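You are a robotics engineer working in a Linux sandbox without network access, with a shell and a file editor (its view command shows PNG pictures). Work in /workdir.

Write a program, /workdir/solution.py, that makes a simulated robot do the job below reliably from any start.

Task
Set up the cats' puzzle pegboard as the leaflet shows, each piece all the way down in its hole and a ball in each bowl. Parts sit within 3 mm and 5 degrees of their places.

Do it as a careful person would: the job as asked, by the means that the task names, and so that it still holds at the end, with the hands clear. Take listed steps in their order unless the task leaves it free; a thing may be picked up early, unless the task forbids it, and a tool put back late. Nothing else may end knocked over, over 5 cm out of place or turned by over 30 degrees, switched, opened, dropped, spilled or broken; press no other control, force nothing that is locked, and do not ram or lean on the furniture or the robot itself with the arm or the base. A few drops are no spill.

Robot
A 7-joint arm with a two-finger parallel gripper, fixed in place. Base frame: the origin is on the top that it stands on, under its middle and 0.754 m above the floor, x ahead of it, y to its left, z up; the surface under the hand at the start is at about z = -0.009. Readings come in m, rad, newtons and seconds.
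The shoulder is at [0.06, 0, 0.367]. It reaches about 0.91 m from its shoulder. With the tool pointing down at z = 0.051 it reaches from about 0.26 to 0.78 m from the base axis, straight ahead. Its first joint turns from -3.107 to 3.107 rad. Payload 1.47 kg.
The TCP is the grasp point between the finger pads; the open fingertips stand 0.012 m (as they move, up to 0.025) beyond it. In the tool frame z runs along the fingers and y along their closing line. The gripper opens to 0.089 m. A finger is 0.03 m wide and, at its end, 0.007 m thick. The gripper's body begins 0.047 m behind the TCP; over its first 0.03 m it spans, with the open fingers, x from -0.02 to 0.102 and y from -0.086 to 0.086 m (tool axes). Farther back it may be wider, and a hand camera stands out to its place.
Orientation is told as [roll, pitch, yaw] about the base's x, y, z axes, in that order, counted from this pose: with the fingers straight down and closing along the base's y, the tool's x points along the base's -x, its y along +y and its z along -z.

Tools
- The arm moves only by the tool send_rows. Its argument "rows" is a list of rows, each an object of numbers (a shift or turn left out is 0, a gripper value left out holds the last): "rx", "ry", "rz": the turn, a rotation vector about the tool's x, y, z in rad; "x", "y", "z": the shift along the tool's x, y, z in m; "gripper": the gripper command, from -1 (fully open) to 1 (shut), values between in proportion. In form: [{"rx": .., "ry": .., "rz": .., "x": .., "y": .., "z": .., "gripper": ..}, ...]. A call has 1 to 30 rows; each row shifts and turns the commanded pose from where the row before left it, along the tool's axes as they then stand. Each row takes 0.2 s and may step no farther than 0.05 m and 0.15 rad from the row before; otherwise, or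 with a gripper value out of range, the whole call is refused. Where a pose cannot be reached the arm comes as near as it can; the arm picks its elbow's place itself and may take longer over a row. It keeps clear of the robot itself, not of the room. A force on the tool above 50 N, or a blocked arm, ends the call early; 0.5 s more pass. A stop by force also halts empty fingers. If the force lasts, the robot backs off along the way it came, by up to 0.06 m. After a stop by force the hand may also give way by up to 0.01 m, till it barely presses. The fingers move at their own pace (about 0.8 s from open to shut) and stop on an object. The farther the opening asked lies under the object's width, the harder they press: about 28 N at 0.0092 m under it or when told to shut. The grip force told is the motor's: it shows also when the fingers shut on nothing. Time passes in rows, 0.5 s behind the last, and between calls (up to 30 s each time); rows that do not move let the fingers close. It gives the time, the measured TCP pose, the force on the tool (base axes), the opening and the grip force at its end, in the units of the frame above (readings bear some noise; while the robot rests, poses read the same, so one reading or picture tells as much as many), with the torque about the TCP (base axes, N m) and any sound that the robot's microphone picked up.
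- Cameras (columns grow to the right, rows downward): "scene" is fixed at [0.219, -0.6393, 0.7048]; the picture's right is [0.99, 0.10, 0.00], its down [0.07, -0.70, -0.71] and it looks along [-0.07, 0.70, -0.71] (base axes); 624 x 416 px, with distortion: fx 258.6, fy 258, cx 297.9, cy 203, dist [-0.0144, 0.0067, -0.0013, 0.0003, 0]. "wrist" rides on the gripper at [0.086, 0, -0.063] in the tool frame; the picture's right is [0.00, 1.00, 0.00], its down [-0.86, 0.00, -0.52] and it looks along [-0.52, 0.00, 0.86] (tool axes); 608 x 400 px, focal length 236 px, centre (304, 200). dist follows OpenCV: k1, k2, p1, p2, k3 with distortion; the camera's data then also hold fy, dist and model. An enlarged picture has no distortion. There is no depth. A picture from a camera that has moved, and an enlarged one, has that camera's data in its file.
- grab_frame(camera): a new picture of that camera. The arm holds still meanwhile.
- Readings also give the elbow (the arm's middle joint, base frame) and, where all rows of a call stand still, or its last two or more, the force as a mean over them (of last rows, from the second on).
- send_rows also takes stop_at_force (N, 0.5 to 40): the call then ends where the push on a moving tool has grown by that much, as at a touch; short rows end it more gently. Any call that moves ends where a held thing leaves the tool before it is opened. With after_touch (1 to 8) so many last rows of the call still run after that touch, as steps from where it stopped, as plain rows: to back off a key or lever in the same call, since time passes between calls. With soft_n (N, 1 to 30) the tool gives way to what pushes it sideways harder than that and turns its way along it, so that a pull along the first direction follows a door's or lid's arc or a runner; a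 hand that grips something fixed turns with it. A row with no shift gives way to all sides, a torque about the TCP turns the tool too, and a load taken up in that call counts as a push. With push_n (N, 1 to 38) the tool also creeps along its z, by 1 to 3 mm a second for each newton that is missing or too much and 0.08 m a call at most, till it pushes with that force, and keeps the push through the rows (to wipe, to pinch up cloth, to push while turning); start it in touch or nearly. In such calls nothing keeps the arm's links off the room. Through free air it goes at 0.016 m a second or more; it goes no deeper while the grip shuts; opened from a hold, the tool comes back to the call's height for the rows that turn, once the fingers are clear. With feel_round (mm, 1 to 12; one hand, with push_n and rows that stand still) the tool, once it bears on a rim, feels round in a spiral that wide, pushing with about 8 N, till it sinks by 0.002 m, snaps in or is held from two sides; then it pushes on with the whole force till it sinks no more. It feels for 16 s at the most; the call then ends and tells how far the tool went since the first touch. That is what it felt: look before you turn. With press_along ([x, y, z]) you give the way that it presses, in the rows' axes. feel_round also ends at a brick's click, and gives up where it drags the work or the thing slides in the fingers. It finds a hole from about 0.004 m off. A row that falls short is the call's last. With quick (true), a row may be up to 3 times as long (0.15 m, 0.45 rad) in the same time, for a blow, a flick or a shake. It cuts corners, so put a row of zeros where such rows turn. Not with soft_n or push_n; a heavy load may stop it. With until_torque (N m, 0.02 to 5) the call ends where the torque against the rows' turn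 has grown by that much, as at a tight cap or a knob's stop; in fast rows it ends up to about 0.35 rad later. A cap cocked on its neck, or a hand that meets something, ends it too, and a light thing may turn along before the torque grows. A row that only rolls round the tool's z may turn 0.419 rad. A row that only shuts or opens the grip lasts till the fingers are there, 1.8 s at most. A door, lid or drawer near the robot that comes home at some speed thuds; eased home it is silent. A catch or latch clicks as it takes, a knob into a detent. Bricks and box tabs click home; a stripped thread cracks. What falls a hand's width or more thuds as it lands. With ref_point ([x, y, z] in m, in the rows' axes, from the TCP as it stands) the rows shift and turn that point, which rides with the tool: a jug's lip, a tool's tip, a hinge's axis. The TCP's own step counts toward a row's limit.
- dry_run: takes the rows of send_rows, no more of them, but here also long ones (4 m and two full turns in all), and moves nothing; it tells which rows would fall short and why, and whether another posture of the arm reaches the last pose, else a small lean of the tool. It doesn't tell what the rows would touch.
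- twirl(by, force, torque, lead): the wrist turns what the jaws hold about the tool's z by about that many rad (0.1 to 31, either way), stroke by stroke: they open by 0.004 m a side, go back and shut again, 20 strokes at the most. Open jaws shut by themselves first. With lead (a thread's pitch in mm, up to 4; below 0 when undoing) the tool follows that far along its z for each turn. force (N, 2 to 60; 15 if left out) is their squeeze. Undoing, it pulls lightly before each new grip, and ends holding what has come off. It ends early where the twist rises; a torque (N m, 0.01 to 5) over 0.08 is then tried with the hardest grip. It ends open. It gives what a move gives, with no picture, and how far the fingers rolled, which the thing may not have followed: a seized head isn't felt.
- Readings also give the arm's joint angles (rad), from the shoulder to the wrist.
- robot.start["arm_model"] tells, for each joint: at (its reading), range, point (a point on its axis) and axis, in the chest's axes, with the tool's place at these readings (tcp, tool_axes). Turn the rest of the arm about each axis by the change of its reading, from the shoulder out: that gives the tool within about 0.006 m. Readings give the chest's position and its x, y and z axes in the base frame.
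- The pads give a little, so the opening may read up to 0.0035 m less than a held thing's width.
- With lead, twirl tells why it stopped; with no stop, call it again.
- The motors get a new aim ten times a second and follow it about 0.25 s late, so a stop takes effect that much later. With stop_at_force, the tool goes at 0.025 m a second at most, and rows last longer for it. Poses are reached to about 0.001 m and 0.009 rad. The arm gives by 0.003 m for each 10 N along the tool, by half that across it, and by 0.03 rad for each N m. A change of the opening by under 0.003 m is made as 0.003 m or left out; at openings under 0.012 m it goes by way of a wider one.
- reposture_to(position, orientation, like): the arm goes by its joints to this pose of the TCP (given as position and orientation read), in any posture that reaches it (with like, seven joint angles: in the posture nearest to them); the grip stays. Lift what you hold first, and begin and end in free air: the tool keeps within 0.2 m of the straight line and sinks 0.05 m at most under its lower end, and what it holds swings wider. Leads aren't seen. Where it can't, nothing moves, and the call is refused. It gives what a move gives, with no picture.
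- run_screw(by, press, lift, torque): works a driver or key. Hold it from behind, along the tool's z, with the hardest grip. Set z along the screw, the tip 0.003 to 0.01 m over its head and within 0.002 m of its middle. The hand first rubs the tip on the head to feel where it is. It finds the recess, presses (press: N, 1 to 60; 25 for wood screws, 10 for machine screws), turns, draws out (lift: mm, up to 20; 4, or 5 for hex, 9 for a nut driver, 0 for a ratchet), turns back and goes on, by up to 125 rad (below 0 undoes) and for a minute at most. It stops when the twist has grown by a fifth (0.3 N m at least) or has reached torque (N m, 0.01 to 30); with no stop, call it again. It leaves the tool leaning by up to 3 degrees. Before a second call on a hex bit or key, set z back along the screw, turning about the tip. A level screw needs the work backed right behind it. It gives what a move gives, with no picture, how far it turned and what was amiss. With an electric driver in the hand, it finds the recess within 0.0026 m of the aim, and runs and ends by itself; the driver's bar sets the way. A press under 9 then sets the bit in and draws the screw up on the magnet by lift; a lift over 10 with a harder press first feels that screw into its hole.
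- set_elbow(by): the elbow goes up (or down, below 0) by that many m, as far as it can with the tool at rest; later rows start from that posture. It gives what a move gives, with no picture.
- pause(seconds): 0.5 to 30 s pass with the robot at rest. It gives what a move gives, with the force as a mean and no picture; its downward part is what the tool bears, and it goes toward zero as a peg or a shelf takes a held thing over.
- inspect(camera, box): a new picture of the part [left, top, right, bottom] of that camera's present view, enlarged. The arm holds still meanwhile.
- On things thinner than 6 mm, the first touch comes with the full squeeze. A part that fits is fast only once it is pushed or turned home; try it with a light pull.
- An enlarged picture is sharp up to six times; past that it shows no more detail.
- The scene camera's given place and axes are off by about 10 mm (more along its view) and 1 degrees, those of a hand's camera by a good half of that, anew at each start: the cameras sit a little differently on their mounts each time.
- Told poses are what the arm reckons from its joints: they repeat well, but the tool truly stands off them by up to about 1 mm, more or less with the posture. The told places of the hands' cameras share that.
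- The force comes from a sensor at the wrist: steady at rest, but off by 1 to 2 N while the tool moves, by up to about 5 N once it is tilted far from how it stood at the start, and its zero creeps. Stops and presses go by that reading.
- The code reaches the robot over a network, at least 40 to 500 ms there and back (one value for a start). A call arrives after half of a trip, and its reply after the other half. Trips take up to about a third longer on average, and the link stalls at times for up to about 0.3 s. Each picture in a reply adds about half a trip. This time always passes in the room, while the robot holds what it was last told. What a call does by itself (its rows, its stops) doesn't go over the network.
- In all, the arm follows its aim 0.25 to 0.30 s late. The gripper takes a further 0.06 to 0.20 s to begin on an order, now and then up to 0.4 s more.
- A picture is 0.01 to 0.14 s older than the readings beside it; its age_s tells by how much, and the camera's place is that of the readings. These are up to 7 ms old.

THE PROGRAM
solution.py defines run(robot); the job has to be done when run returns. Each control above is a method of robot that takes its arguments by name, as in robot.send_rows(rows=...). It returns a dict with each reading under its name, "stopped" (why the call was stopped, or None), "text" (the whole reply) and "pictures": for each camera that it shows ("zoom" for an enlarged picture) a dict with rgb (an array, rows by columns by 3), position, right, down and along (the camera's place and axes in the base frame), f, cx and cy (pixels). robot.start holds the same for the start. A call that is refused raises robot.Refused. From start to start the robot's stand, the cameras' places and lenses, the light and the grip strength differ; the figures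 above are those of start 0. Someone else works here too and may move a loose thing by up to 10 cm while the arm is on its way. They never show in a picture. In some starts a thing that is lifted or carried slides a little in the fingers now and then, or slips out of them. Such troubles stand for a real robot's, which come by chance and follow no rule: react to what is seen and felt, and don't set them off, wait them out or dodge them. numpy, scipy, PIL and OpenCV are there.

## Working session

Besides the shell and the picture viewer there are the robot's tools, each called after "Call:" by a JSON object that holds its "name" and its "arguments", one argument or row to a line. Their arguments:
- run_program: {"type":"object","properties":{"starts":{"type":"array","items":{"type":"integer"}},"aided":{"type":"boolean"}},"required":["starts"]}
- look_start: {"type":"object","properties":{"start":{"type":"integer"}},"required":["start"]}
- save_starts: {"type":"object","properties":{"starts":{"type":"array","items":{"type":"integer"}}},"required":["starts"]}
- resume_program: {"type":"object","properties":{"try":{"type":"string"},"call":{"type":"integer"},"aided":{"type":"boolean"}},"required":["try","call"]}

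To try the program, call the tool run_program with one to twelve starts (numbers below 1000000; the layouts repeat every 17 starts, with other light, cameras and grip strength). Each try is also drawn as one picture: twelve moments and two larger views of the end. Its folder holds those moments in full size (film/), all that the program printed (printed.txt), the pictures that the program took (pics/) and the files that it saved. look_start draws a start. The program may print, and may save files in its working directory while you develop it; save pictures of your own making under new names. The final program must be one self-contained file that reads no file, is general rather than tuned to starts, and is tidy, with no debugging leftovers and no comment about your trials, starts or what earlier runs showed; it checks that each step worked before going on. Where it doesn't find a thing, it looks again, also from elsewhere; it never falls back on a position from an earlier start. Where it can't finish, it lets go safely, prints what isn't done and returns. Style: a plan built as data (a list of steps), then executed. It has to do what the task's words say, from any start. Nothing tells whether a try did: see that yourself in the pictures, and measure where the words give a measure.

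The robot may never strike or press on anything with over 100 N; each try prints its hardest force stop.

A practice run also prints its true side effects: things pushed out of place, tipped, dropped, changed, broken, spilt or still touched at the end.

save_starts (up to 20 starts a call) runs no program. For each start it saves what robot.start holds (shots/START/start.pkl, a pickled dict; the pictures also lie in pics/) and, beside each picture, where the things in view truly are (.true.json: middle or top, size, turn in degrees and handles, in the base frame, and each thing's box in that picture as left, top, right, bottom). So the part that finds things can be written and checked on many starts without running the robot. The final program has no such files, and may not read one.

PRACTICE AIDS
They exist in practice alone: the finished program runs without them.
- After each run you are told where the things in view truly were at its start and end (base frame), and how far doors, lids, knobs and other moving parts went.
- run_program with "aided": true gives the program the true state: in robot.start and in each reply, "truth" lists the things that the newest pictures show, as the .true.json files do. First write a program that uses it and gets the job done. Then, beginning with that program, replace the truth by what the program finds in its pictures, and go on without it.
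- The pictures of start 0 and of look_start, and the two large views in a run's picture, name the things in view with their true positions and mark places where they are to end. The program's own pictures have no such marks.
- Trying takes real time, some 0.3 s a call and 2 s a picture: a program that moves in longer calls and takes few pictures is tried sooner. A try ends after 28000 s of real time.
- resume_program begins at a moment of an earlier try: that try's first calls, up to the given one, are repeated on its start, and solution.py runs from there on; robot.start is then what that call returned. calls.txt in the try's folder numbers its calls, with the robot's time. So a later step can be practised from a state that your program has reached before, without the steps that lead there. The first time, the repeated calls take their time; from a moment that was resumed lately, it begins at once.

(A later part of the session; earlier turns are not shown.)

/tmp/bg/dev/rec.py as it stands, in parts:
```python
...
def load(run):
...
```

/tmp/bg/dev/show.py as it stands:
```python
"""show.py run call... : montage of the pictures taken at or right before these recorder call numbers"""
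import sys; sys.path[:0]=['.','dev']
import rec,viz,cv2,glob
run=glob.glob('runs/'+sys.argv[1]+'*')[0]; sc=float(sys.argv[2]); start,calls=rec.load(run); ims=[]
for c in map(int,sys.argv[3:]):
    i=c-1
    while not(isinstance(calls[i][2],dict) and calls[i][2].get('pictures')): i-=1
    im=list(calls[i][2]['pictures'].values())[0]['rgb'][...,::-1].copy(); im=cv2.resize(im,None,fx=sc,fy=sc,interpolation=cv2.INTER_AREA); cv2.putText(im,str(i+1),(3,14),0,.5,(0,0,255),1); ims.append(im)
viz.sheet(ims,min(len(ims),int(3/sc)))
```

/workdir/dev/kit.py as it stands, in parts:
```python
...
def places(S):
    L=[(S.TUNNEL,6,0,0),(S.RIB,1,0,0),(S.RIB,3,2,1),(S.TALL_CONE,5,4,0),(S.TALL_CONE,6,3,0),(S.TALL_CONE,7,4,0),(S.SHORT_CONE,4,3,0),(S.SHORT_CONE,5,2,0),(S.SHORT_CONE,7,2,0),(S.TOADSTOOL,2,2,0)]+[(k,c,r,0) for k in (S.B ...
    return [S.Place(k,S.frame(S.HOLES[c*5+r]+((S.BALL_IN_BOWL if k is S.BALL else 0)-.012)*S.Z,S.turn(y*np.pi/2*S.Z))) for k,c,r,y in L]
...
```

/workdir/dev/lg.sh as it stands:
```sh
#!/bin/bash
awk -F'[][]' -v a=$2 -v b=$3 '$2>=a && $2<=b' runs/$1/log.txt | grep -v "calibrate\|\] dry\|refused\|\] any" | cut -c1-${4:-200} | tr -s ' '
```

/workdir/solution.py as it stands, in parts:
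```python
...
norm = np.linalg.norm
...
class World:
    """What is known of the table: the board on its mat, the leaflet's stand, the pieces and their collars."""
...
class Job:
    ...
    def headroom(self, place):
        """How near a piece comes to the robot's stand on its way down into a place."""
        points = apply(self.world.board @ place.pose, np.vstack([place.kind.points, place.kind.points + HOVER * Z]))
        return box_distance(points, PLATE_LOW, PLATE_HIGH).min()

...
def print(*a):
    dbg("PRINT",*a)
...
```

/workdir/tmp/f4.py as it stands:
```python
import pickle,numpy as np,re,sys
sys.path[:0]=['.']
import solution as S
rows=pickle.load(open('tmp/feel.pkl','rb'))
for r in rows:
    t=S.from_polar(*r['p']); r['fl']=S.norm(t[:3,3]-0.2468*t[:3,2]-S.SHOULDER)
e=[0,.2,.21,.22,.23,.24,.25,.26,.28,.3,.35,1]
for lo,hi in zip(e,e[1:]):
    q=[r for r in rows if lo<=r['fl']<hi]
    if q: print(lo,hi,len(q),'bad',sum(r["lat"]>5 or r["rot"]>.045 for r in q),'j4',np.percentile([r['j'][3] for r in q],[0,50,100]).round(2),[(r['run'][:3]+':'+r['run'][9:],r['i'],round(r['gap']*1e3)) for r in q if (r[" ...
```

Call:
{"name": "run_program", "arguments": {
  "starts": [171,202,306,314,362,366,2,208,379,215,318,10],
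  "aided": true
}}

```text
start 171: the program ran to its end; ended at 208 s after 122 calls; force stops 0; side effects: none; picture: runs/035_start171/film.png
truly, at the start (base frame, m): wavy rib middle [0.547, 0.086, 0.028], turned -129.0 degrees; wavy rib middle [0.192, -0.347, 0.028], turned -129.0 degrees; short cone middle [0.076, -0.173, 0.03], turned -129.0 degrees; short cone middle [0.038, -0.22, 0.03], turned -129.0 degrees; short cone middle [0.0, -0.266, 0.03], turned -129.0 degrees; paw bowl middle [0.46, 0.09, 0.031], turned -129.0 degrees; paw bowl middle [0.474, 0.178, 0.031], turned -129.0 degrees; paw bowl middle [0.557, 0.208, 0.031], turned -129.0 degrees; arched tunnel middle [0.142, -0.305, 0.038], turned -129.0 degrees; tall cone middle [0.124, -0.213, 0.042], turned -129.0 degrees; tall cone middle [0.086, -0.26, 0.042], turned -129.0 degrees; tall cone middle [0.048, -0.306, 0.042], turned -129.0 degrees; toadstool peg middle [0.4, 0.136, 0.038], turned -129.0 degrees; rattle ball middle [0.373, 0.197, 0.024], turned -129.0 degrees; rattle ball middle [0.412, 0.245, 0.024], turned -129.0 degrees; rattle ball middle [0.452, 0.293, 0.024], turned -129.0 degrees
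truly, at the end (base frame, m): wavy rib middle [0.324, 0.037, 0.032], turned -131.0 degrees; wavy rib middle [0.333, -0.075, 0.032], turned -41.0 degrees; short cone middle [0.076, -0.174, 0.03], turned -129.0 degrees; short cone middle [0.038, -0.22, 0.03], turned -129.0 degrees; short cone middle [0.0, -0.266, 0.03], turned -129.0 degrees; paw bowl middle [0.46, 0.09, 0.031], turned -129.0 degrees; paw bowl middle [0.474, 0.178, 0.031], turned -129.0 degrees; paw bowl middle [0.557, 0.208, 0.031], turned -129.0 degrees; arched tunnel middle [0.194, -0.114, 0.042], turned -131.0 degrees; tall cone middle [0.124, -0.214, 0.042], turned -129.0 degrees; tall cone middle [0.086, -0.26, 0.042], turned -129.0 degrees; tall cone middle [0.048, -0.306, 0.042], turned -129.0 degrees; toadstool peg middle [0.401, 0.135, 0.038], turned -129.0 degrees; rattle ball middle [0.373, 0.197, 0.024], turned -129.0 degrees; rattle ball middle [0.413, 0.245, 0.024], turned -129.0 degrees; puzzle pegboard middle [0.315, -0.086, 0.016], turned -131.0 degrees
[122] PRINT done

start 202: the program ran to its end; ended at 310 s after 162 calls; force stops 0; side effects: none; picture: runs/035_start202/film.png
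truly, at the start (base frame, m): wavy rib middle [0.563, -0.029, 0.022], turned -140.0 degrees; wavy rib middle [0.132, -0.386, 0.022], turned -140.0 degrees; short cone middle [0.05, -0.194, 0.024], turned -140.0 degrees; short cone middle [0.004, -0.232, 0.024], turned -140.0 degrees; short cone middle [-0.042, -0.27, 0.024], turned -140.0 degrees; paw bowl middle [0.478, -0.008, 0.025], turned -140.0 degrees; paw bowl middle [0.508, 0.075, 0.025], turned -140.0 degrees; paw bowl middle [0.595, 0.089, 0.025], turned -140.0 degrees; arched tunnel middle [0.09, -0.336, 0.032], turned -140.0 degrees; tall cone middle [0.09, -0.242, 0.036], turned -140.0 degrees; tall cone middle [0.044, -0.281, 0.036], turned -140.0 degrees; tall cone middle [-0.002, -0.319, 0.036], turned -140.0 degrees; toadstool peg middle [0.428, 0.047, 0.032], turned -140.0 degrees; rattle ball middle [0.413, 0.113, 0.018], turned -140.0 degrees; rattle ball middle [0.461, 0.152, 0.018], turned -140.0 degrees; rattle ball middle [0.508, 0.192, 0.018], turned -140.0 degrees
truly, at the end (base frame, m): wavy rib middle [0.34, -0.037, 0.026], turned -144.0 degrees; wavy rib middle [0.323, -0.149, 0.026], turned -54.0 degrees; short cone middle [0.05, -0.194, 0.024], turned -140.0 degrees; short cone middle [0.004, -0.232, 0.024], turned -140.0 degrees; short cone middle [-0.042, -0.271, 0.024], turned -140.0 degrees; paw bowl middle [0.478, -0.009, 0.025], turned -140.0 degrees; paw bowl middle [0.508, 0.075, 0.025], turned -140.0 degrees; paw bowl middle [0.595, 0.088, 0.025], turned -140.0 degrees; arched tunnel middle [0.179, -0.156, 0.036], turned 36.0 degrees; tall cone middle [0.09, -0.243, 0.036], turned -140.0 degrees; tall cone middle [0.044, -0.281, 0.036], turned -140.0 degrees; tall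 cone middle [-0.002, -0.319, 0.036], turned -140.0 degrees; toadstool peg middle [0.428, 0.047, 0.032], turned -140.0 degrees; rattle ball middle [0.413, 0.113, 0.018], turned -140.0 degrees; rattle ball middle [0.461, 0.152, 0.018], turned -140.0 degrees; rattle ball middle [0.508, 0.192, 0.018], turned -140.0 degrees
[162] PRINT done

start 306: the program ran to its end; ended at 256 s after 164 calls; force stops 0; side effects: none; picture: runs/035_start306/film.png
truly, at the start (base frame, m): wavy rib middle [0.549, 0.051, 0.027], turned -132.0 degrees; wavy rib middle [0.176, -0.367, 0.027], turned -132.0 degrees; short cone middle [0.067, -0.189, 0.029], turned -132.0 degrees; short cone middle [0.027, -0.234, 0.029], turned -132.0 degrees; short cone middle [-0.013, -0.278, 0.029], turned -132.0 degrees; paw bowl middle [0.462, 0.059, 0.03], turned -132.0 degrees; paw bowl middle [0.479, 0.146, 0.03], turned -132.0 degrees; paw bowl middle [0.563, 0.173, 0.03], turned -132.0 degrees; arched tunnel middle [0.127, -0.323, 0.037], turned -132.0 degrees; tall cone middle [0.114, -0.231, 0.041], turned -132.0 degrees; tall cone middle [0.074, -0.275, 0.041], turned -132.0 degrees; tall cone middle [0.034, -0.32, 0.041], turned -132.0 degrees; toadstool peg middle [0.404, 0.107, 0.037], turned -132.0 degrees; rattle ball middle [0.379, 0.169, 0.023], turned -132.0 degrees; rattle ball middle [0.42, 0.215, 0.023], turned -132.0 degrees; rattle ball middle [0.461, 0.262, 0.023], turned -132.0 degrees
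truly, at the end (base frame, m): wavy rib middle [0.327, 0.013, 0.032], turned -135.0 degrees; wavy rib middle [0.327, -0.1, 0.032], turned -45.0 degrees; short cone middle [0.067, -0.189, 0.029], turned -132.0 degrees; short cone middle [0.027, -0.234, 0.029], turned -132.0 degrees; short cone middle [-0.013, -0.278, 0.029], turned -132.0 degrees; paw bowl middle [0.462, 0.059, 0.03], turned -132.0 degrees; paw bowl middle [0.479, 0.146, 0.03], turned -132.0 degrees; paw bowl middle [0.563, 0.172, 0.03], turned -132.0 degrees; arched tunnel middle [0.186, -0.129, 0.042], turned -135.0 degrees; tall cone middle [0.114, -0.231, 0.041], turned -132.0 degrees; tall cone middle [0.074, -0.276, 0.041], turned -132.0 degrees; tall cone middle [0.034, -0.32, 0.041], turned -132.0 degrees; toadstool peg middle [0.404, 0.107, 0.037], turned -132.0 degrees; rattle ball middle [0.379, 0.169, 0.023], turned -132.0 degrees; rattle ball middle [0.42, 0.215, 0.023], turned -132.0 degrees; puzzle pegboard middle [0.309, -0.11, 0.015], turned -135.0 degrees
[164] PRINT done

start 314: the program ran to its end; ended at 348 s after 152 calls; force stops 0; side effects: none; picture: runs/035_start314/film.png
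truly, at the start (base frame, m): wavy rib middle [0.4, 0.291, 0.021], turned -98.0 degrees; wavy rib middle [0.319, -0.263, 0.021], turned -98.0 degrees; short cone middle [0.13, -0.175, 0.023], turned -98.0 degrees; short cone middle [0.121, -0.234, 0.023], turned -98.0 degrees; short cone middle [0.112, -0.293, 0.023], turned -98.0 degrees; paw bowl middle [0.324, 0.25, 0.024], turned -98.0 degrees; paw bowl middle [0.29, 0.331, 0.024], turned -98.0 degrees; paw bowl middle [0.346, 0.4, 0.024], turned -98.0 degrees; arched tunnel middle [0.255, -0.254, 0.031], turned -98.0 degrees; tall cone middle [0.192, -0.184, 0.035], turned -98.0 degrees; tall cone middle [0.183, -0.243, 0.035], turned -98.0 degrees; tall cone middle [0.175, -0.303, 0.035], turned -98.0 degrees; toadstool peg middle [0.249, 0.258, 0.031], turned -98.0 degrees; rattle ball middle [0.194, 0.296, 0.017], turned -98.0 degrees; rattle ball middle [0.203, 0.357, 0.017], turned -98.0 degrees; rattle ball middle [0.212, 0.419, 0.017], turned -98.0 degrees
truly, at the end (base frame, m): wavy rib middle [0.235, 0.133, 0.025], turned 82.0 degrees; wavy rib middle [0.302, 0.042, 0.025], turned -8.0 degrees; short cone middle [0.13, -0.175, 0.023], turned -98.0 degrees; short cone middle [0.121, -0.234, 0.023], turned -98.0 degrees; short cone middle [0.112, -0.293, 0.023], turned -98.0 degrees; paw bowl middle [0.324, 0.25, 0.024], turned -98.0 degrees; paw bowl middle [0.29, 0.331, 0.024], turned -98.0 degrees; paw bowl middle [0.346, 0.4, 0.024], turned -98.0 degrees; arched tunnel middle [0.206, -0.065, 0.035], turned -98.0 degrees; tall cone middle [0.192, -0.184, 0.035], turned -98.0 degrees; tall cone middle [0.184, -0.243, 0.035], turned -98.0 degrees; tall cone middle [0.175, -0.302, 0.035], turned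 -98.0 degrees; toadstool peg middle [0.249, 0.258, 0.031], turned -98.0 degrees; rattle ball middle [0.194, 0.296, 0.017], turned -98.0 degrees; rattle ball middle [0.203, 0.357, 0.017], turned -98.0 degrees; rattle ball middle [0.212, 0.419, 0.017], turned -98.0 degrees
[152] PRINT done

start 362: the program ran to its end; ended at 283 s after 160 calls; force stops 0; side effects: none; picture: runs/035_start362/film.png
truly, at the start (base frame, m): wavy rib middle [0.549, -0.026, 0.029], turned -139.0 degrees; wavy rib middle [0.126, -0.393, 0.029], turned -139.0 degrees; short cone middle [0.04, -0.203, 0.031], turned -139.0 degrees; short cone middle [-0.005, -0.242, 0.031], turned -139.0 degrees; short cone middle [-0.05, -0.281, 0.031], turned -139.0 degrees; paw bowl middle [0.464, -0.007, 0.032], turned -139.0 degrees; paw bowl middle [0.492, 0.077, 0.032], turned -139.0 degrees; paw bowl middle [0.579, 0.093, 0.032], turned -139.0 degrees; arched tunnel middle [0.084, -0.344, 0.039], turned -139.0 degrees; tall cone middle [0.082, -0.25, 0.043], turned -139.0 degrees; tall cone middle [0.037, -0.29, 0.043], turned -139.0 degrees; tall cone middle [-0.009, -0.329, 0.043], turned -139.0 degrees; toadstool peg middle [0.412, 0.048, 0.039], turned -139.0 degrees; rattle ball middle [0.396, 0.113, 0.025], turned -139.0 degrees; rattle ball middle [0.442, 0.153, 0.025], turned -139.0 degrees; rattle ball middle [0.489, 0.194, 0.025], turned -139.0 degrees
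truly, at the end (base frame, m): wavy rib middle [0.327, -0.038, 0.033], turned -142.0 degrees; wavy rib middle [0.313, -0.15, 0.033], turned -52.0 degrees; short cone middle [0.041, -0.203, 0.031], turned -139.0 degrees; short cone middle [-0.005, -0.242, 0.031], turned -139.0 degrees; short cone middle [-0.05, -0.281, 0.031], turned -139.0 degrees; paw bowl middle [0.464, -0.007, 0.032], turned -139.0 degrees; paw bowl middle [0.492, 0.077, 0.032], turned -139.0 degrees; paw bowl middle [0.579, 0.093, 0.032], turned -139.0 degrees; arched tunnel middle [0.169, -0.16, 0.043], turned 38.0 degrees; tall cone middle [0.082, -0.25, 0.043], turned -139.0 degrees; tall cone middle [0.037, -0.29, 0.043], turned -139.0 degrees; tall cone middle [-0.009, -0.329, 0.043], turned -139.0 degrees; toadstool peg middle [0.412, 0.048, 0.039], turned -139.0 degrees; rattle ball middle [0.396, 0.113, 0.025], turned -139.0 degrees; rattle ball middle [0.443, 0.153, 0.025], turned -139.0 degrees; puzzle pegboard middle [0.293, -0.157, 0.017], turned -142.0 degrees
[160] PRINT done

start 366: the program ran to its end; ended at 233 s after 137 calls; force stops 0; side effects: none; picture: runs/035_start366/film.png
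truly, at the start (base frame, m): wavy rib middle [0.532, 0.112, 0.02], turned -124.0 degrees; wavy rib middle [0.22, -0.353, 0.02], turned -124.0 degrees; short cone middle [0.087, -0.191, 0.022], turned -124.0 degrees; short cone middle [0.054, -0.241, 0.022], turned -124.0 degrees; short cone middle [0.02, -0.291, 0.022], turned -124.0 degrees; paw bowl middle [0.445, 0.108, 0.023], turned -124.0 degrees; paw bowl middle [0.45, 0.196, 0.023], turned -124.0 degrees; paw bowl middle [0.53, 0.234, 0.023], turned -124.0 degrees; arched tunnel middle [0.166, -0.316, 0.03], turned -124.0 degrees; tall cone middle [0.139, -0.226, 0.034], turned -124.0 degrees; tall cone middle [0.106, -0.276, 0.034], turned -124.0 degrees; tall cone middle [0.073, -0.326, 0.034], turned -124.0 degrees; toadstool peg middle [0.381, 0.148, 0.03], turned -124.0 degrees; rattle ball middle [0.348, 0.206, 0.016], turned -124.0 degrees; rattle ball middle [0.382, 0.257, 0.016], turned -124.0 degrees; rattle ball middle [0.417, 0.309, 0.016], turned -124.0 degrees
truly, at the end (base frame, m): wavy rib middle [0.316, 0.043, 0.025], turned -125.0 degrees; wavy rib middle [0.336, -0.069, 0.025], turned -35.0 degrees; short cone middle [0.087, -0.191, 0.022], turned -124.0 degrees; short cone middle [0.054, -0.241, 0.022], turned -124.0 degrees; short cone middle [0.02, -0.291, 0.022], turned -124.0 degrees; paw bowl middle [0.445, 0.108, 0.023], turned -124.0 degrees; paw bowl middle [0.45, 0.196, 0.023], turned -124.0 degrees; arched tunnel middle [0.201, -0.12, 0.035], turned -125.0 degrees; tall cone middle [0.14, -0.227, 0.034], turned -124.0 degrees; tall cone middle [0.106, -0.276, 0.034], turned -124.0 degrees; tall cone middle [0.073, -0.326, 0.034], turned -124.0 degrees; toadstool peg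 middle [0.381, 0.147, 0.03], turned -124.0 degrees; rattle ball middle [0.348, 0.206, 0.016], turned -124.0 degrees; rattle ball middle [0.382, 0.257, 0.016], turned -124.0 degrees; puzzle pegboard middle [0.319, -0.081, 0.008], turned -125.0 degrees; puzzle work board middle [0.326, -0.087, 0.002], turned -124.0 degrees
[137] PRINT done

start 2: the program ran to its end; ended at 247 s after 139 calls; force stops 0; side effects: none; picture: runs/035_start2/film.png
truly, at the start (base frame, m): wavy rib middle [0.407, 0.359, 0.025], turned -94.0 degrees; wavy rib middle [0.368, -0.199, 0.025], turned -94.0 degrees; short cone middle [0.172, -0.126, 0.027], turned -94.0 degrees; short cone middle [0.168, -0.186, 0.027], turned -94.0 degrees; short cone middle [0.164, -0.245, 0.027], turned -94.0 degrees; paw bowl middle [0.333, 0.312, 0.028], turned -94.0 degrees; paw bowl middle [0.293, 0.391, 0.028], turned -94.0 degrees; paw bowl middle [0.344, 0.464, 0.028], turned -94.0 degrees; arched tunnel middle [0.303, -0.195, 0.035], turned -94.0 degrees; tall cone middle [0.235, -0.13, 0.039], turned -94.0 degrees; tall cone middle [0.231, -0.19, 0.039], turned -94.0 degrees; tall cone middle [0.227, -0.25, 0.039], turned -94.0 degrees; toadstool peg middle [0.258, 0.314, 0.035], turned -94.0 degrees; rattle ball middle [0.2, 0.348, 0.021], turned -94.0 degrees; rattle ball middle [0.205, 0.41, 0.021], turned -94.0 degrees; rattle ball middle [0.209, 0.472, 0.021], turned -94.0 degrees
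truly, at the end (base frame, m): wavy rib middle [0.215, 0.192, 0.029], turned -94.0 degrees; wavy rib middle [0.289, 0.107, 0.029], turned -4.0 degrees; short cone middle [0.172, -0.126, 0.027], turned -94.0 degrees; short cone middle [0.168, -0.186, 0.027], turned -94.0 degrees; short cone middle [0.164, -0.245, 0.027], turned -94.0 degrees; paw bowl middle [0.333, 0.312, 0.028], turned -94.0 degrees; paw bowl middle [0.293, 0.391, 0.028], turned -94.0 degrees; paw bowl middle [0.344, 0.464, 0.028], turned -94.0 degrees; arched tunnel middle [0.201, -0.008, 0.039], turned 86.0 degrees; tall cone middle [0.235, -0.13, 0.039], turned -94.0 degrees; tall cone middle [0.231, -0.19, 0.039], turned -94.0 degrees; tall cone middle [0.227, -0.25, 0.039], turned -94.0 degrees; toadstool peg middle [0.258, 0.314, 0.035], turned -94.0 degrees; rattle ball middle [0.2, 0.348, 0.021], turned -94.0 degrees; rattle ball middle [0.205, 0.41, 0.021], turned -94.0 degrees; rattle ball middle [0.209, 0.472, 0.021], turned -94.0 degrees
[139] PRINT done

start 208: the program ran to its end; ended at 316 s after 145 calls; force stops 0; side effects: none; picture: runs/035_start208/film.png
truly, at the start (base frame, m): wavy rib middle [0.399, 0.29, 0.028], turned -95.0 degrees; wavy rib middle [0.35, -0.268, 0.028], turned -95.0 degrees; short cone middle [0.156, -0.191, 0.03], turned -95.0 degrees; short cone middle [0.151, -0.251, 0.03], turned -95.0 degrees; short cone middle [0.146, -0.311, 0.03], turned -95.0 degrees; paw bowl middle [0.325, 0.244, 0.031], turned -95.0 degrees; paw bowl middle [0.287, 0.324, 0.031], turned -95.0 degrees; paw bowl middle [0.338, 0.395, 0.031], turned -95.0 degrees; arched tunnel middle [0.286, -0.263, 0.038], turned -95.0 degrees; tall cone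 middle [0.219, -0.197, 0.042], turned -95.0 degrees; tall cone middle [0.214, -0.256, 0.042], turned -95.0 degrees; tall cone middle [0.209, -0.316, 0.042], turned -95.0 degrees; toadstool peg middle [0.25, 0.247, 0.038], turned -95.0 degrees; rattle ball middle [0.193, 0.283, 0.025], turned -95.0 degrees; rattle ball middle [0.198, 0.344, 0.025], turned -95.0 degrees; rattle ball middle [0.203, 0.406, 0.025], turned -95.0 degrees
truly, at the end (base frame, m): wavy rib middle [0.2, 0.126, 0.033], turned -94.0 degrees; wavy rib middle [0.275, 0.04, 0.033], turned -5.0 degrees; short cone middle [0.156, -0.191, 0.03], turned -95.0 degrees; short cone middle [0.151, -0.251, 0.03], turned -95.0 degrees; short cone middle [0.146, -0.311, 0.03], turned -95.0 degrees; paw bowl middle [0.325, 0.244, 0.031], turned -95.0 degrees; paw bowl middle [0.287, 0.324, 0.031], turned -95.0 degrees; paw bowl middle [0.338, 0.395, 0.031], turned -95.0 degrees; arched tunnel middle [0.185, -0.073, 0.043], turned 85.0 degrees; tall cone middle [0.219, -0.197, 0.042], turned -95.0 degrees; tall cone middle [0.214, -0.256, 0.042], turned -95.0 degrees; tall cone middle [0.209, -0.316, 0.042], turned -95.0 degrees; toadstool peg middle [0.25, 0.247, 0.038], turned -95.0 degrees; rattle ball middle [0.193, 0.283, 0.025], turned -95.0 degrees; rattle ball middle [0.198, 0.344, 0.025], turned -95.0 degrees; rattle ball middle [0.203, 0.406, 0.025], turned -95.0 degrees
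[145] PRINT done

start 379: the program ran to its end; ended at 223 s after 111 calls; force stops 0; side effects: none; picture: runs/035_start379/film.png
truly, at the start (base frame, m): wavy rib middle [0.406, 0.37, 0.026], turned -94.0 degrees; wavy rib middle [0.367, -0.189, 0.026], turned -94.0 degrees; short cone middle [0.172, -0.115, 0.028], turned -94.0 degrees; short cone middle [0.168, -0.175, 0.028], turned -94.0 degrees; short cone middle [0.163, -0.234, 0.028], turned -94.0 degrees; paw bowl middle [0.333, 0.323, 0.029], turned -94.0 degrees; paw bowl middle [0.293, 0.402, 0.029], turned -94.0 degrees; paw bowl middle [0.344, 0.475, 0.029], turned -94.0 degrees; arched tunnel middle [0.302, -0.184, 0.036], turned -94.0 degrees; tall cone middle [0.235, -0.119, 0.04], turned -94.0 degrees; tall cone middle [0.23, -0.179, 0.04], turned -94.0 degrees; tall cone middle [0.226, -0.239, 0.04], turned -94.0 degrees; toadstool peg middle [0.258, 0.325, 0.036], turned -94.0 degrees; rattle ball middle [0.2, 0.359, 0.022], turned -94.0 degrees; rattle ball middle [0.205, 0.421, 0.022], turned -94.0 degrees; rattle ball middle [0.209, 0.483, 0.022], turned -94.0 degrees
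truly, at the end (base frame, m): wavy rib middle [0.214, 0.203, 0.03], turned -94.0 degrees; wavy rib middle [0.288, 0.118, 0.03], turned -4.0 degrees; short cone middle [0.172, -0.115, 0.028], turned -94.0 degrees; short cone middle [0.168, -0.175, 0.028], turned -94.0 degrees; short cone middle [0.163, -0.234, 0.028], turned -94.0 degrees; paw bowl middle [0.333, 0.323, 0.029], turned -94.0 degrees; paw bowl middle [0.293, 0.402, 0.029], turned -94.0 degrees; paw bowl middle [0.344, 0.475, 0.029], turned -94.0 degrees; arched tunnel middle [0.199, 0.004, 0.04], turned -94.0 degrees; tall cone middle [0.235, -0.119, 0.04], turned -94.0 degrees; tall cone middle [0.23, -0.179, 0.04], turned -94.0 degrees; tall cone middle [0.226, -0.239, 0.04], turned -94.0 degrees; toadstool peg middle [0.258, 0.325, 0.036], turned -94.0 degrees; rattle ball middle [0.2, 0.359, 0.022], turned -94.0 degrees; rattle ball middle [0.205, 0.421, 0.022], turned -94.0 degrees; rattle ball middle [0.209, 0.483, 0.022], turned -94.0 degrees
[111] PRINT done

start 215: the program ran to its end; ended at 1345 s after 676 calls; force stops 0; side effects: none; picture: runs/035_start215/film.png
truly, at the start (base frame, m): wavy rib middle [0.425, 0.237, 0.021], turned -101.0 degrees; wavy rib middle [0.321, -0.313, 0.021], turned -101.0 degrees; short cone middle [0.136, -0.217, 0.023], turned -101.0 degrees; short cone middle [0.124, -0.276, 0.023], turned -101.0 degrees; short cone middle [0.113, -0.335, 0.023], turned -101.0 degrees; paw bowl middle [0.347, 0.199, 0.024], turned -101.0 degrees; paw bowl middle [0.317, 0.282, 0.024], turned -101.0 degrees; paw bowl middle [0.375, 0.349, 0.024], turned -101.0 degrees; arched tunnel middle [0.257, -0.301, 0.031], turned -101.0 degrees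; tall cone middle [0.197, -0.228, 0.035], turned -101.0 degrees; tall cone middle [0.186, -0.287, 0.035], turned -101.0 degrees; tall cone middle [0.175, -0.346, 0.035], turned -101.0 degrees; toadstool peg middle [0.272, 0.21, 0.031], turned -101.0 degrees; rattle ball middle [0.219, 0.251, 0.017], turned -101.0 degrees; rattle ball middle [0.231, 0.312, 0.017], turned -101.0 degrees; rattle ball middle [0.242, 0.373, 0.017], turned -101.0 degrees
truly, at the end (base frame, m): wavy rib middle [0.254, 0.088, 0.025], turned -101.0 degrees; wavy rib middle [0.318, -0.006, 0.025], turned -11.0 degrees; short cone middle [0.136, -0.217, 0.023], turned -101.0 degrees; short cone middle [0.125, -0.276, 0.023], turned -101.0 degrees; short cone middle [0.113, -0.335, 0.023], turned -101.0 degrees; paw bowl middle [0.347, 0.199, 0.024], turned -101.0 degrees; paw bowl middle [0.317, 0.282, 0.024], turned -101.0 degrees; paw bowl middle [0.375, 0.349, 0.024], turned -101.0 degrees; arched tunnel middle [0.216, -0.108, 0.035], turned -101.0 degrees; tall cone middle [0.198, -0.228, 0.035], turned -101.0 degrees; tall cone middle [0.186, -0.287, 0.035], turned -101.0 degrees; tall cone middle [0.175, -0.346, 0.035], turned -101.0 degrees; toadstool peg middle [0.273, 0.21, 0.031], turned -101.0 degrees; rattle ball middle [0.219, 0.251, 0.017], turned -101.0 degrees; rattle ball middle [0.231, 0.312, 0.017], turned -101.0 degrees; puzzle pegboard middle [0.307, -0.024, 0.009], turned -101.0 degrees
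[588] PRINT The wavy rib: the hand did not get above it.
[676] PRINT done

start 318: the program ran to its end; ended at 254 s after 124 calls; force stops 0; side effects: none; picture: runs/035_start318/film.png
truly, at the start (base frame, m): wavy rib middle [0.42, 0.352, 0.021], turned -97.0 degrees; wavy rib middle [0.352, -0.204, 0.021], turned -97.0 degrees; short cone middle [0.161, -0.12, 0.023], turned -97.0 degrees; short cone middle [0.154, -0.18, 0.023], turned -97.0 degrees; short cone middle [0.147, -0.239, 0.023], turned -97.0 degrees; paw bowl middle [0.344, 0.309, 0.024], turned -97.0 degrees; paw bowl middle [0.308, 0.39, 0.024], turned -97.0 degrees; paw bowl middle [0.362, 0.46, 0.024], turned -97.0 degrees; arched tunnel middle [0.288, -0.196, 0.031], turned -97.0 degrees; tall cone middle [0.224, -0.128, 0.035], turned -97.0 degrees; tall cone middle [0.216, -0.187, 0.035], turned -97.0 degrees; tall cone middle [0.209, -0.247, 0.035], turned -97.0 degrees; toadstool peg middle [0.269, 0.315, 0.031], turned -97.0 degrees; rattle ball middle [0.213, 0.352, 0.017], turned -97.0 degrees; rattle ball middle [0.221, 0.414, 0.017], turned -97.0 degrees; rattle ball middle [0.228, 0.475, 0.017], turned -97.0 degrees
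truly, at the end (base frame, m): wavy rib middle [0.22, 0.196, 0.025], turned -97.0 degrees; wavy rib middle [0.289, 0.106, 0.025], turned -7.0 degrees; short cone middle [0.161, -0.12, 0.023], turned -97.0 degrees; short cone middle [0.154, -0.18, 0.023], turned -97.0 degrees; short cone middle [0.147, -0.239, 0.023], turned -97.0 degrees; paw bowl middle [0.344, 0.309, 0.024], turned -97.0 degrees; paw bowl middle [0.308, 0.39, 0.024], turned -97.0 degrees; paw bowl middle [0.362, 0.46, 0.024], turned -97.0 degrees; arched tunnel middle [0.195, -0.003, 0.035], turned -97.0 degrees; tall cone middle [0.224, -0.128, 0.035], turned -97.0 degrees; tall cone middle [0.216, -0.187, 0.035], turned -97.0 degrees; tall cone middle [0.209, -0.247, 0.035], turned -97.0 degrees; toadstool peg middle [0.269, 0.315, 0.031], turned -97.0 degrees; rattle ball middle [0.221, 0.414, 0.017], turned -97.0 degrees; puzzle pegboard middle [0.28, 0.088, 0.009], turned -97.0 degrees; puzzle work board middle [0.326, 0.082, 0.002], turned -97.0 degrees
[124] PRINT done

start 10: the program ran to its end; ended at 273 s after 139 calls; force stops 0; side effects: none; picture: runs/035_start10/film.png
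truly, at the start (base frame, m): wavy rib middle [0.355, 0.215, 0.02], turned -86.0 degrees; wavy rib middle [0.392, -0.344, 0.02], turned -86.0 degrees; short cone middle [0.188, -0.297, 0.022], turned -86.0 degrees; short cone middle [0.192, -0.357, 0.022], turned -86.0 degrees; short cone middle [0.196, -0.417, 0.022], turned -86.0 degrees; paw bowl middle [0.289, 0.158, 0.023], turned -86.0 degrees; paw bowl middle [0.239, 0.231, 0.023], turned -86.0 degrees; paw bowl middle [0.279, 0.31, 0.023], turned -86.0 degrees; arched tunnel middle [0.327, -0.348, 0.03], turned -86.0 degrees; tall cone middle [0.251, -0.293, 0.034], turned -86.0 degrees; tall cone middle [0.255, -0.353, 0.034], turned -86.0 degrees; tall cone middle [0.259, -0.413, 0.034], turned -86.0 degrees; toadstool peg middle [0.214, 0.15, 0.03], turned -86.0 degrees; rattle ball middle [0.152, 0.176, 0.017], turned -86.0 degrees; rattle ball middle [0.148, 0.238, 0.017], turned -86.0 degrees; rattle ball middle [0.144, 0.3, 0.017], turned -86.0 degrees
truly, at the end (base frame, m): wavy rib middle [0.272, -0.05, 0.025], turned -177.0 degrees; wavy rib middle [0.187, 0.024, 0.025], turned 94.0 degrees; short cone middle [0.188, -0.297, 0.022], turned -86.0 degrees; short cone middle [0.192, -0.357, 0.022], turned -86.0 degrees; short cone middle [0.196, -0.417, 0.022], turned -86.0 degrees; paw bowl middle [0.289, 0.158, 0.023], turned -86.0 degrees; paw bowl middle [0.239, 0.231, 0.023], turned -86.0 degrees; paw bowl middle [0.279, 0.31, 0.023], turned -86.0 degrees; arched tunnel middle [0.199, -0.175, 0.035], turned -86.0 degrees; tall cone middle [0.251, -0.293, 0.034], turned -86.0 degrees; tall cone middle [0.255, -0.353, 0.034], turned -86.0 degrees; tall cone middle [0.259, -0.413, 0.034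], turned -86.0 degrees; toadstool peg middle [0.214, 0.15, 0.03], turned -86.0 degrees; rattle ball middle [0.152, 0.176, 0.017], turned -86.0 degrees; rattle ball middle [0.148, 0.238, 0.017], turned -86.0 degrees; rattle ball middle [0.144, 0.3, 0.017], turned -86.0 degrees
[139] PRINT done
```

```bash
cd /workdir && export OMP_NUM_THREADS=1 OPENBLAS_NUM_THREADS=1; python dev/feel2.py 035 >/dev/null; python tmp/f4.py; for r in runs/035_*; do echo "$r $(grep -c '] transfer' $r/log.txt) refused $(grep -c '] refused' $r/log.txt) short $(grep -c '] short' $r/log.txt) $(grep 'transfer arched' $r/log.txt | tail -1 | sed 's/.*cost//; s/pick.*drop//')"; done; grep -E "transfer|PRINT|short|board" runs/035_start215/log.txt | cut -c1-170 | head -30;  grep -E "dry|refused" runs/035_start215/log.txt | cut -c1-250 | head -8
```

```text
0.21 0.22 2 bad 2 j4 [3.12 3.13 3.14] []
0.22 0.23 3 bad 0 j4 [3.01 3.01 3.05] []
0.23 0.24 3 bad 0 j4 [2.92 3.   3.02] []
0.24 0.25 4 bad 0 j4 [3.   3.02 3.04] []
0.25 0.26 4 bad 0 j4 [2.97 2.98 2.98] []
0.26 0.28 6 bad 2 j4 [2.93 2.96 2.97] [('035:10', 78, 40), ('035:215', 612, 16)]
0.28 0.3 1 bad 1 j4 [2.49 2.49 2.49] [('035:10', 105, 12)]
0.3 0.35 3 bad 0 j4 [2.79 2.84 2.84] []
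runs/035_start10 3 refused 0 short 1  [0.07 0.02 0.01]  [-0.9   0.23  0.07  0.1   0.14 -0.61]
runs/035_start171 4 refused 0 short 1  [0.39 0.08 0.49]  [-0.66  0.18  0.08 -0.52  0.02 -1.62]
runs/035_start2 3 refused 17 short 0  [0.93 0.21 1.88]  [-0.28  0.14  0.07  0.51  0.11  1.78]
runs/035_start202 4 refused 3 short 0  [0.49 0.04 0.22]  [-0.82  0.2   0.07 -0.35  0.04  1.45]
runs/035_start208 3 refused 9 short 0  [4.15 0.25 1.78]  [-0.8   0.18  0.05  0.59  0.51  2.28]
runs/035_start215 19 refused 56 short 1  [0.23 0.04 0.04]  [-0.63  0.19  0.07  0.32  0.15 -1.14]
runs/035_start306 4 refused 1 short 0  [0.39 0.08 0.36]  [-0.76  0.18  0.07 -0.52  0.01 -1.59]
runs/035_start314 4 refused 3 short 1  [0.23 0.04 0.84]  [-0.44  0.16  0.07  0.33  0.1  -1.28]
runs/035_start318 3 refused 3 short 0  [1.46 0.26 0.97]  [ 0.11  0.14  0.08 -0.68  0.16 -1.8 ]
runs/035_start362 4 refused 11 short 0  [0.68 0.04 0.36]  [-0.82  0.19  0.07 -0.35  0.03  1.49]
runs/035_start366 4 refused 0 short 1  [0.39 0.07 0.43]  [-0.66  0.19  0.07 -0.52 -0.02 -1.53]
runs/035_start379 3 refused 1 short 0  [0.67 0.15 0.92]  [ 0.17  0.14  0.08 -0.51  0.12 -1.81]
[35] dry 23 would fall short: row 21, 22, 23 (row 21: the arm would meet the robot's body; short by 0.037 m and 0.0 rad; another posture of the arm reaches the last pose)
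[39] dry 16 would fall short: row 15 (row 15: the arm would meet the robot's body; short by 0.036 m and 0.0 rad; another posture of the arm reaches the last pose)
[41] dry 27 would fall short: row 26 (row 26: the arm would meet the robot's body; short by 0.037 m and 0.07 rad; another posture of the arm reaches the last pose)
[43] dry 29 would fall short: row 28 (row 28: the arm would meet the robot's body; short by 0.033 m and 0.07 rad; another posture of the arm reaches the last pose)
[45] transfer arched tunnel cost [1.41 0.12 0.84] pick [-0.91  0.33  0.05 -0.52 -0.46 -0.85] drop [-0.91  0.18  0.06  0.52  0.46  2.29]
[54] dry 19 would fall short: row 19 (row 19: the arm would meet the robot's body; short by 0.014 m and 0.035 rad; no clear posture reaches the last pose from here)
[55] dry 19 would fall short: row 19 (row 19: the arm would meet the robot's body; short by 0.014 m and 0.035 rad; no clear posture reaches the last pose from here)
[56] dry 19 would fall short: row 19 (row 19: the arm would meet the robot's body; short by 0.014 m and 0.035 rad; no clear posture reaches the last pose from here)
[57] dry 19 would fall short: row 19 (row 19: the arm would meet the robot's body; short by 0.014 m and 0.035 rad; no clear posture reaches the last pose from here)
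[69] dry 25 would fall short: row 23, 24, 25 (row 23: the arm would meet the robot's body; short by 0.038 m and 0.0 rad; another posture of the arm reaches the last pose)
[73] dry 16 would fall short: row 15 (row 15: the arm would meet the robot's body; short by 0.009 m and 0.0 rad; another posture of the arm reaches the last pose)
[75] dry 27 would fall short: row 26 (row 26: the arm would meet the robot's body; short by 0.038 m and 0.087 rad; another posture of the arm reaches the last pose)
[77] dry 29 would fall short: row 28 (row 28: the arm would meet the robot's body; short by 0.039 m and 0.087 rad; another posture of the arm reaches the last pose)
[79] transfer arched tunnel cost [1.41 0.13 0.84] pick [-0.91  0.33  0.05 -0.53 -0.46 -0.86] drop [-0.91  0.18  0.06  0.52  0.46  2.29]
[88] dry 19 would fall short: row 19 (row 19: the arm would meet the robot's body; short by 0.018 m and 0.035 rad; no clear posture reaches the last pose from here)
[89] dry 19 would fall short: row 19 (row 19: the arm would meet the robot's body; short by 0.021 m and 0.035 rad; no clear posture reaches the last pose from here)
[90] dry 19 would fall short: row 19 (row 19: the arm would meet the robot's body; short by 0.021 m and 0.035 rad; no clear posture reaches the last pose from here)
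[91] dry 19 would fall short: row 19 (row 19: the arm would meet the robot's body; short by 0.018 m and 0.035 rad; no clear posture reaches the last pose from here)
[93] dry 19 would fall short: row 19 (row 19: the arm would meet the robot's body; short by 0.013 m and 0.017 rad; no clear posture reaches the last pose from here)
[94] dry 19 would fall short: row 19 (row 19: the arm would meet the robot's body; short by 0.014 m and 0.035 rad; no clear posture reaches the last pose from here)
[95] dry 19 would fall short: row 19 (row 19: the arm would meet the robot's body; short by 0.008 m and 0.017 rad; no clear posture reaches the last pose from here)
[96] dry 19 would fall short: row 19 (row 19: the arm would meet the robot's body; short by 0.013 m and 0.017 rad; no clear posture reaches the last pose from here)
[108] dry 25 would fall short: row 23, 24, 25 (row 23: the arm would meet the robot's body; short by 0.038 m and 0.0 rad; another posture of the arm reaches the last pose
[112] dry 16 would fall short: row 15 (row 15: the arm would meet the robot's body; short by 0.009 m and 0.0 rad; another posture of the arm reaches the last pose)
[114] dry 27 would fall short: row 26 (row 26: the arm would meet the robot's body; short by 0.038 m and 0.087 rad; another posture of the arm reaches the last pose)
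[116] dry 29 would fall short: row 28 (row 28: the arm would meet the robot's body; short by 0.039 m and 0.087 rad; another posture of the arm reaches the last pose)
[118] transfer arched tunnel cost [1.41 0.13 0.84] pick [-0.91  0.33  0.05 -0.53 -0.46 -0.86] drop [-0.91  0.18  0.06  0.52  0.46  2.29]
[127] dry 19 would fall short: row 19 (row 19: the arm would meet the robot's body; short by 0.022 m and 0.035 rad; no clear posture reaches the last pose from here)
[128] dry 19 would fall short: row 19 (row 19: the arm would meet the robot's body; short by 0.021 m and 0.035 rad; no clear posture reaches the last pose from here)
[129] dry 19 would fall short: row 19 (row 19: the arm would meet the robot's body; short by 0.021 m and 0.035 rad; no clear posture reaches the last pose from here)
[35] dry 23 would fall short: row 21, 22, 23 (row 21: the arm would meet the robot's body; short by 0.037 m and 0.0 rad; another posture of the arm reaches the last pose)
[35] refused False False [-1.07  0.39  0.05  0.22  0.27 -0.69] [-0.93   0.182  0.053  0.257  0.236 -0.828]
[39] dry 16 would fall short: row 15 (row 15: the arm would meet the robot's body; short by 0.036 m and 0.0 rad; another posture of the arm reaches the last pose)
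[39] refused False False [-1.07  0.39  0.05  0.22  0.27 -0.69] [-0.93   0.182  0.053  0.257  0.236 -0.828]
[41] dry 27 would fall short: row 26 (row 26: the arm would meet the robot's body; short by 0.037 m and 0.07 rad; another posture of the arm reaches the last pose)
[41] refused False False [-0.9   0.33  0.05 -0.26 -0.23 -0.86] [-0.93   0.182  0.053  0.257  0.236  2.314]
[43] dry 29 would fall short: row 28 (row 28: the arm would meet the robot's body; short by 0.033 m and 0.07 rad; another posture of the arm reaches the last pose)
[43] refused False False [-0.91  0.33  0.05 -0.39 -0.35 -0.85] [-0.913  0.179  0.058  0.392  0.347  2.296]
```

```bash
cd /workdir && export OMP_NUM_THREADS=1 OPENBLAS_NUM_THREADS=1; cat > tmp/h.py <<'EOF'
import sys,pickle; sys.path[:0]=['.','dev']
import solution as S, kit, numpy as np, simtun
out=[]
for i,(b,L) in enumerate(pickle.load(open('tmp/variants.pkl','rb'))):
    b=b.copy(); b[2,3]=.02
    job=S.Job.__new__(S.Job); job.lookout=type('L',(),{'world':S.World(b)})
    h=sorted((round(S.norm(((b@p.pose)[:3,3]-S.SHOULDER)[:2])*1e3),round(job.headroom(p)*1e3),p.kind.name[:3]) for p in kit.places(S))[:2]
    if h[0][0]<230: out.append((h,i,L[0][0],len(L)))
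for o in sorted(out): print(*o)
EOF
python tmp/h.py; dev/lg.sh 035_start10 40 139 150 | grep -v "dry\|sight" | head -50
```

```text
[(122, 5, 'arc'), (195, 46, 'wav')] 18 314 1
[(129, 37, 'wav'), (210, 113, 'toa')] 21 10 7
[(135, 34, 'arc'), (216, 123, 'sho')] 27 318 1
[(135, 37, 'wav'), (219, 102, 'toa')] 16 7 1
[(135, 46, 'wav'), (216, 113, 'toa')] 26 182 2
[(136, 44, 'wav'), (215, 110, 'toa')] 24 368 1
[(140, 40, 'arc'), (221, 130, 'sho')] 12 379 1
[(141, 41, 'arc'), (224, 131, 'sho')] 3 2 5
[(142, -5, 'arc'), (225, 107, 'sho')] 2 171 1
[(146, 27, 'arc'), (191, 56, 'wav')] 8 208 2
[(151, -7, 'arc'), (232, 101, 'sho')] 0 0 11
[(151, -1, 'arc'), (230, 112, 'sho')] 20 366 1
[(156, 16, 'arc'), (181, 63, 'wav')] 23 215 1
[(158, 34, 'arc'), (192, 64, 'wav')] 35 1018 1
[(160, 23, 'arc'), (176, 58, 'wav')] 25 12 6
[(161, 57, 'wav'), (179, 0, 'arc')] 28 200 6
[(163, -1, 'arc'), (235, 119, 'wav')] 11 328 2
[(163, -1, 'arc'), (245, 99, 'sho')] 32 15 6
[(164, 34, 'arc'), (180, 59, 'wav')] 10 175 3
[(168, -6, 'arc'), (176, 71, 'wav')] 37 203 3
[(168, 10, 'arc'), (168, 62, 'wav')] 15 177 7
[(168, 60, 'wav'), (194, 16, 'arc')] 19 9 6
[(168, 62, 'wav'), (185, 7, 'arc')] 13 6 8
[(169, 15, 'arc'), (170, 62, 'wav')] 31 14 2
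[(169, 41, 'arc'), (175, 54, 'wav')] 5 3 9
[(171, 35, 'arc'), (174, 60, 'wav')] 4 206 4
[40] forget toadstool peg [0.214 0.15 0.031]
[40] forget rattle ball [0.153 0.176 0.017]
[60] found paw bowl [0.97 0.91 0.9 0.9 ] | err [-0.5 -0. 0.3] tilt 0/0
[61] transfer arched tunnel cost [0.07 0.02 0.01] pick [-0.92 0.44 0.06 0.1 0.14 -0.59] drop [-0.9 0.23 0.07 0.1 0.14 -0.61]
[67] measure arched tunnel 0.97 [0.4 0.4 0. ] 0.003 h -0.6 | err [0.1 0.3 0.8] tilt 0/0
[69] gripped 0.0396 0.04 22.4 [-0.27 0.01 0.4 ] [-0.1 -0.7 -0.2]
[77] at [-0.1 0.6 10.2 0. ] [0.3 0.4 0.7]
[78] >> 141.1 ['the tool went since the first touch: [-0.0019, 0.0004, -0.0106]']
[81] turned in 0.085
[81] at [ 0.5 -0.8 0.5 0. ] [ 1.7 -8.4 11.7]
[81] at [ 0.5 -0.8 0.5 0. ] [ 1.7 -8.4 11.7]
[85] measure arched tunnel 0.99 [-1.6 1.5 0. ] 0.001 h -0.9 | err [-0.2 0.5 -0.2] tilt 0/0
[85] rests [-0.1 0.4 -0.1] board [-1.5 1.1 0.1]
[88] transfer wavy rib cost [2.34 0.32 0.49] pick [-0.73 0.43 0.05 -0.26 -0.65 -0.38] drop [-0.22 0.14 0.05 0.54 0.44 2.25]
[93] measure wavy rib 0.94 [ 0.1 -0.2 -0. ] 0.0 h 0.5 | err [-0.5 0.3 0.6] tilt 0/0
[95] gripped 0.0128 0.0125 22.3 [ 0.98 -0.77 -0.68] [ 0.8 -0.1 -0.4]
[104] at [ 0.2 0.2 10.5 0. ] [-1.3 0.6 -0.8]
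[105] >> 223.3 ['the tool went since the first touch: [0.0009, -0.0008, -0.0012]']
[107] at [ 0.1 -0.3 0.8 0.6] [-2.25 -0.65 6.64]
[111] measure wavy rib 0.93 [-0.1 0.8 0. ] 0.0 h 0.6 | err [ 0. 0.3 -0.4] tilt 0/0
[111] rests [ 0.1 -0.3 -0. ] board [-0.1 1.1 0. ]
[112] >> 231.1 ['out of reach, approached as far as the arm can: row 6 (row 6: joint 1, 6 at its end (1 is at the shoulder); sh']
[112] short 107.6 0.012 None
[113] transfer wavy rib cost [0.29 0.02 0.09] pick [0.65 0.37 0.05 0. 0. 1.06] drop [-0.22 0.23 0.05 0. 0. 0.36]
[118] measure wavy rib 0.93 [ 0.9 0.6 -0. ] 0.0 h 0.0 | err [0.4 0.3 0.6] tilt 0/0
[121] gripped 0.0184 0.0181 22.1 [-1.15 -0.54 -0.1 ] [0.7 0.1 0.2]
[128] at [ 0.1 0.3 -0.3 0. ] [-0.4 -0.6 0.5]
[128] at [ 0.1 0.3 -0.3 0. ] [-0.4 -0.6 0.5]
[132] measure wavy rib 0.93 [-0.2 0.6 0. ] 0.007 h -0.3 | err [-0. -0.4 -0.4] tilt 0/0
[132] rests [0.4 0.1 0. ] board [-0.6 0.4 -0. ]
[139] board moved [-0.7 0.7 0. ] 0.006
[139] PRINT done
[139] real 542 cpu 44
```

```bash
cd /workdir && cat src/45_leaflet.py; dev/lg.sh 035_start10 0 61 150 | head -30; python dev/show.py 035_start10 1 40
```

```text
# ---------------------------------------------------------------- the leaflet

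BOARD_CORNERS = box(*zip(BOARD_LOW[:2], BOARD_HIGH[:2]), [0])[[0, 2, 3, 1]]


def drawn_at(corners, points):
    """Where points of the board lie in a drawing of it that has these corners."""
    mapping = cv2.getPerspectiveTransform(np.float32(BOARD_CORNERS[:, :2]), np.float32(corners))
    flat = cv2.perspectiveTransform(np.reshape(points[..., :2], (1, -1, 2)), mapping)
    return flat.reshape(points.shape[:-1] + (2,))


def four_corners(contour):
    """The corners of a four-sided contour, from straight lines along its sides; None for other shapes."""
    hull = cv2.convexHull(contour, clockwise=True)
    rough = cv2.approxPolyDP(hull, 0.04 * cv2.arcLength(hull, True), True)[:, 0].astype(float)
    if len(rough) != 4 or cv2.contourArea(contour) < 0.85 * cv2.contourArea(hull):
        return None
    points, lines = contour[:, 0].astype(np.float32), []
    for a, b in zip(rough, np.roll(rough, -1, axis=0)):
        place = ((points - a) @ (1, 1j)) / ((b - a) @ (1, 1j))
        side = points[(abs(place.imag) < 0.07) & (abs(place.real - 0.5) < 0.42)]
        if len(side) < 5:
            return None
        dx, dy, x, y = cv2.fitLine(side, cv2.DIST_L1, 0, 0.01, 0.01).ravel()
        lines.append((dy, -dx, dx * y - dy * x))
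    corners = np.cross(np.roll(lines, 1, axis=0), lines)
    return corners[:, :2] / corners[:, 2:] if abs(corners[:, 2]).min() > 0.2 else None


def board_drawings(view):
    """Corners of the tinted four-sided drawings that have a paw stripe, starting at the stripe's left end."""
    stripe = box(np.linspace(-0.16, 0.16, 60), STRIPE_Y + np.array([-0.005, 0, 0.005]), [0])
    for palest in (0.18, 0.15, 0.21, 0.12, 0.24, 0.09, 0.27, 0.31):
        tinted = cv2.morphologyEx(np.uint8(view.hue_and_saturation[1] > palest), cv2.MORPH_OPEN, disc(1))
        for contour in cv2.findContours(tinted, cv2.RETR_LIST, cv2.CHAIN_APPROX_NONE)[0]:
            corners = four_corners(contour) if cv2.contourArea(contour) > 400 else None
            for k in range(0 if corners is None else 4):
                if sample(view.tint(PURPLE), drawn_at(np.roll(corners, k, axis=0), stripe)).mean() > 0.3:
                    yield np.roll(corners, k, axis=0)


def largest_drawings(view):
    """The corners of the different drawings of the board in a picture, the largest first."""
    different = []
    for corners in sorted(board_drawings(view), key=lambda corners: -cv2.contourArea(np.float32(corners))):
        if all(abs(corners - other).mean() > 10 for other in different):
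            different.append(corners)
    return different


def printed_spots(view, board):
    """Pixels around which there is much colour with bright paper on all sides."""
    saturation, light = view.hue_and_saturation[1], np.minimum(view.rgb[..., 1] / view.white[1], 0.8)
    paper = np.float32(light * (saturation < 0.2) * ~view.mask(BOARD.parts, board, grow=12))
    paper = cv2.morphologyEx(np.pad(paper, 30), cv2.MORPH_CLOSE, disc(28))[30:-30, 30:-30]
    ink = cv2.GaussianBlur(paper ** 3 * (saturation > 0.2) * (light > 0.15), (0, 0), 14)
    for _ in range(3):
        _, most, _, pixel = cv2.minMaxLoc(ink)
        if most > 0.02:
            yield np.array(pixel, float)
        cv2.circle(ink, pixel, 50, 0, -1)


@dataclass(eq=False)
class Place:
    """Where a piece belongs, in the board's frame."""
    kind: Kind
    pose: np.ndarray

    def __str__(self):
        column, row = divmod(np.argmin(norm(HOLES - self.pose[:3, 3], axis=1)), ROWS)
        return f"{self.kind.name} at column {column + 1}, row {row + 1}"


def seats(kind):
    """All places that the board has for a kind of piece."""
    level = BALL_IN_BOWL - PEG_LENGTH if kind is BALL else -PEG_LENGTH
    poses = [frame(hole + level * Z, turn(yaw * Z)) for hole in HOLES for yaw in (0, np.pi / 2)[:1 + kind.is_long]]
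    return [Place(kind, pose) for pose in poses
            if all(np.all(abs(apply(pose, x * X)[:2]) < HOLES[-1, :2] + MM) for x in kind.pegs)]


def read_drawing(view, corners):
    """The places that a plan view shows; None unless it has every kind, and each hole taken or plainly empty."""
    def ring(radius):
        return lathe([(radius / MM, 0)], sides=24)

    places = []
    for kind in KINDS:
        marks = np.vstack([ring(share * kind.high[0]) for share in ((0.7, 0.8) if kind is BOWL else (0.2, 0.5, 0.8))])
        if kind.is_long:
            marks = np.array([(x, rib_wave(x), 0) for x in np.linspace(-0.042, 0.042, 29)])
        shares = [(sample(view.tint(kind.colour), drawn_at(corners, apply(place.pose, marks))).mean(), place)
                  for place in seats(kind)]
        least = max(0.25, 0.8 * max(share for share, _ in shares)) if kind.is_long else 0.4
        places += [place for share, place in shares if share > least]
    for hole in HOLES:
        middle, around = (np.median(sample(view.rgb, drawn_at(corners, hole + ring(r)))) for r in (0.002, 0.009))
        covers = [place for place in places if place.kind is not BALL
                  and np.all(abs(apply(inverse(place.pose), hole)[:2]) < place.kind.high[:2])]
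        if len(covers) > 1 or not covers and middle > 0.7 * around:
            return None
    return places if {place.kind for place in places} == set(KINDS) else None


def drawing_pose(view, corners, correction):
    """Where the leaflet's plan view is, from its printed size."""
    _, rotation, position = cv2.solvePnP(PRINT_SCALE * BOARD_CORNERS, np.array(corners, float), view.matrix, None,
                                         flags=cv2.SOLVEPNP_IPPE)
    return nudged(view.told, correction) @ frame(position.ravel(), turn(rotation.ravel()))


[10] leaflet 16 473.304
[40] forget toadstool peg [0.214 0.15 0.031]
[40] forget rattle ball [0.153 0.176 0.017]
[60] found paw bowl [0.97 0.91 0.9 0.9 ] | err [-0.5 -0. 0.3] tilt 0/0
[61] transfer arched tunnel cost [0.07 0.02 0.01] pick [-0.92 0.44 0.06 0.1 0.14 -0.59] drop [-0.9 0.23 0.07 0.1 0.14 -0.61]
```

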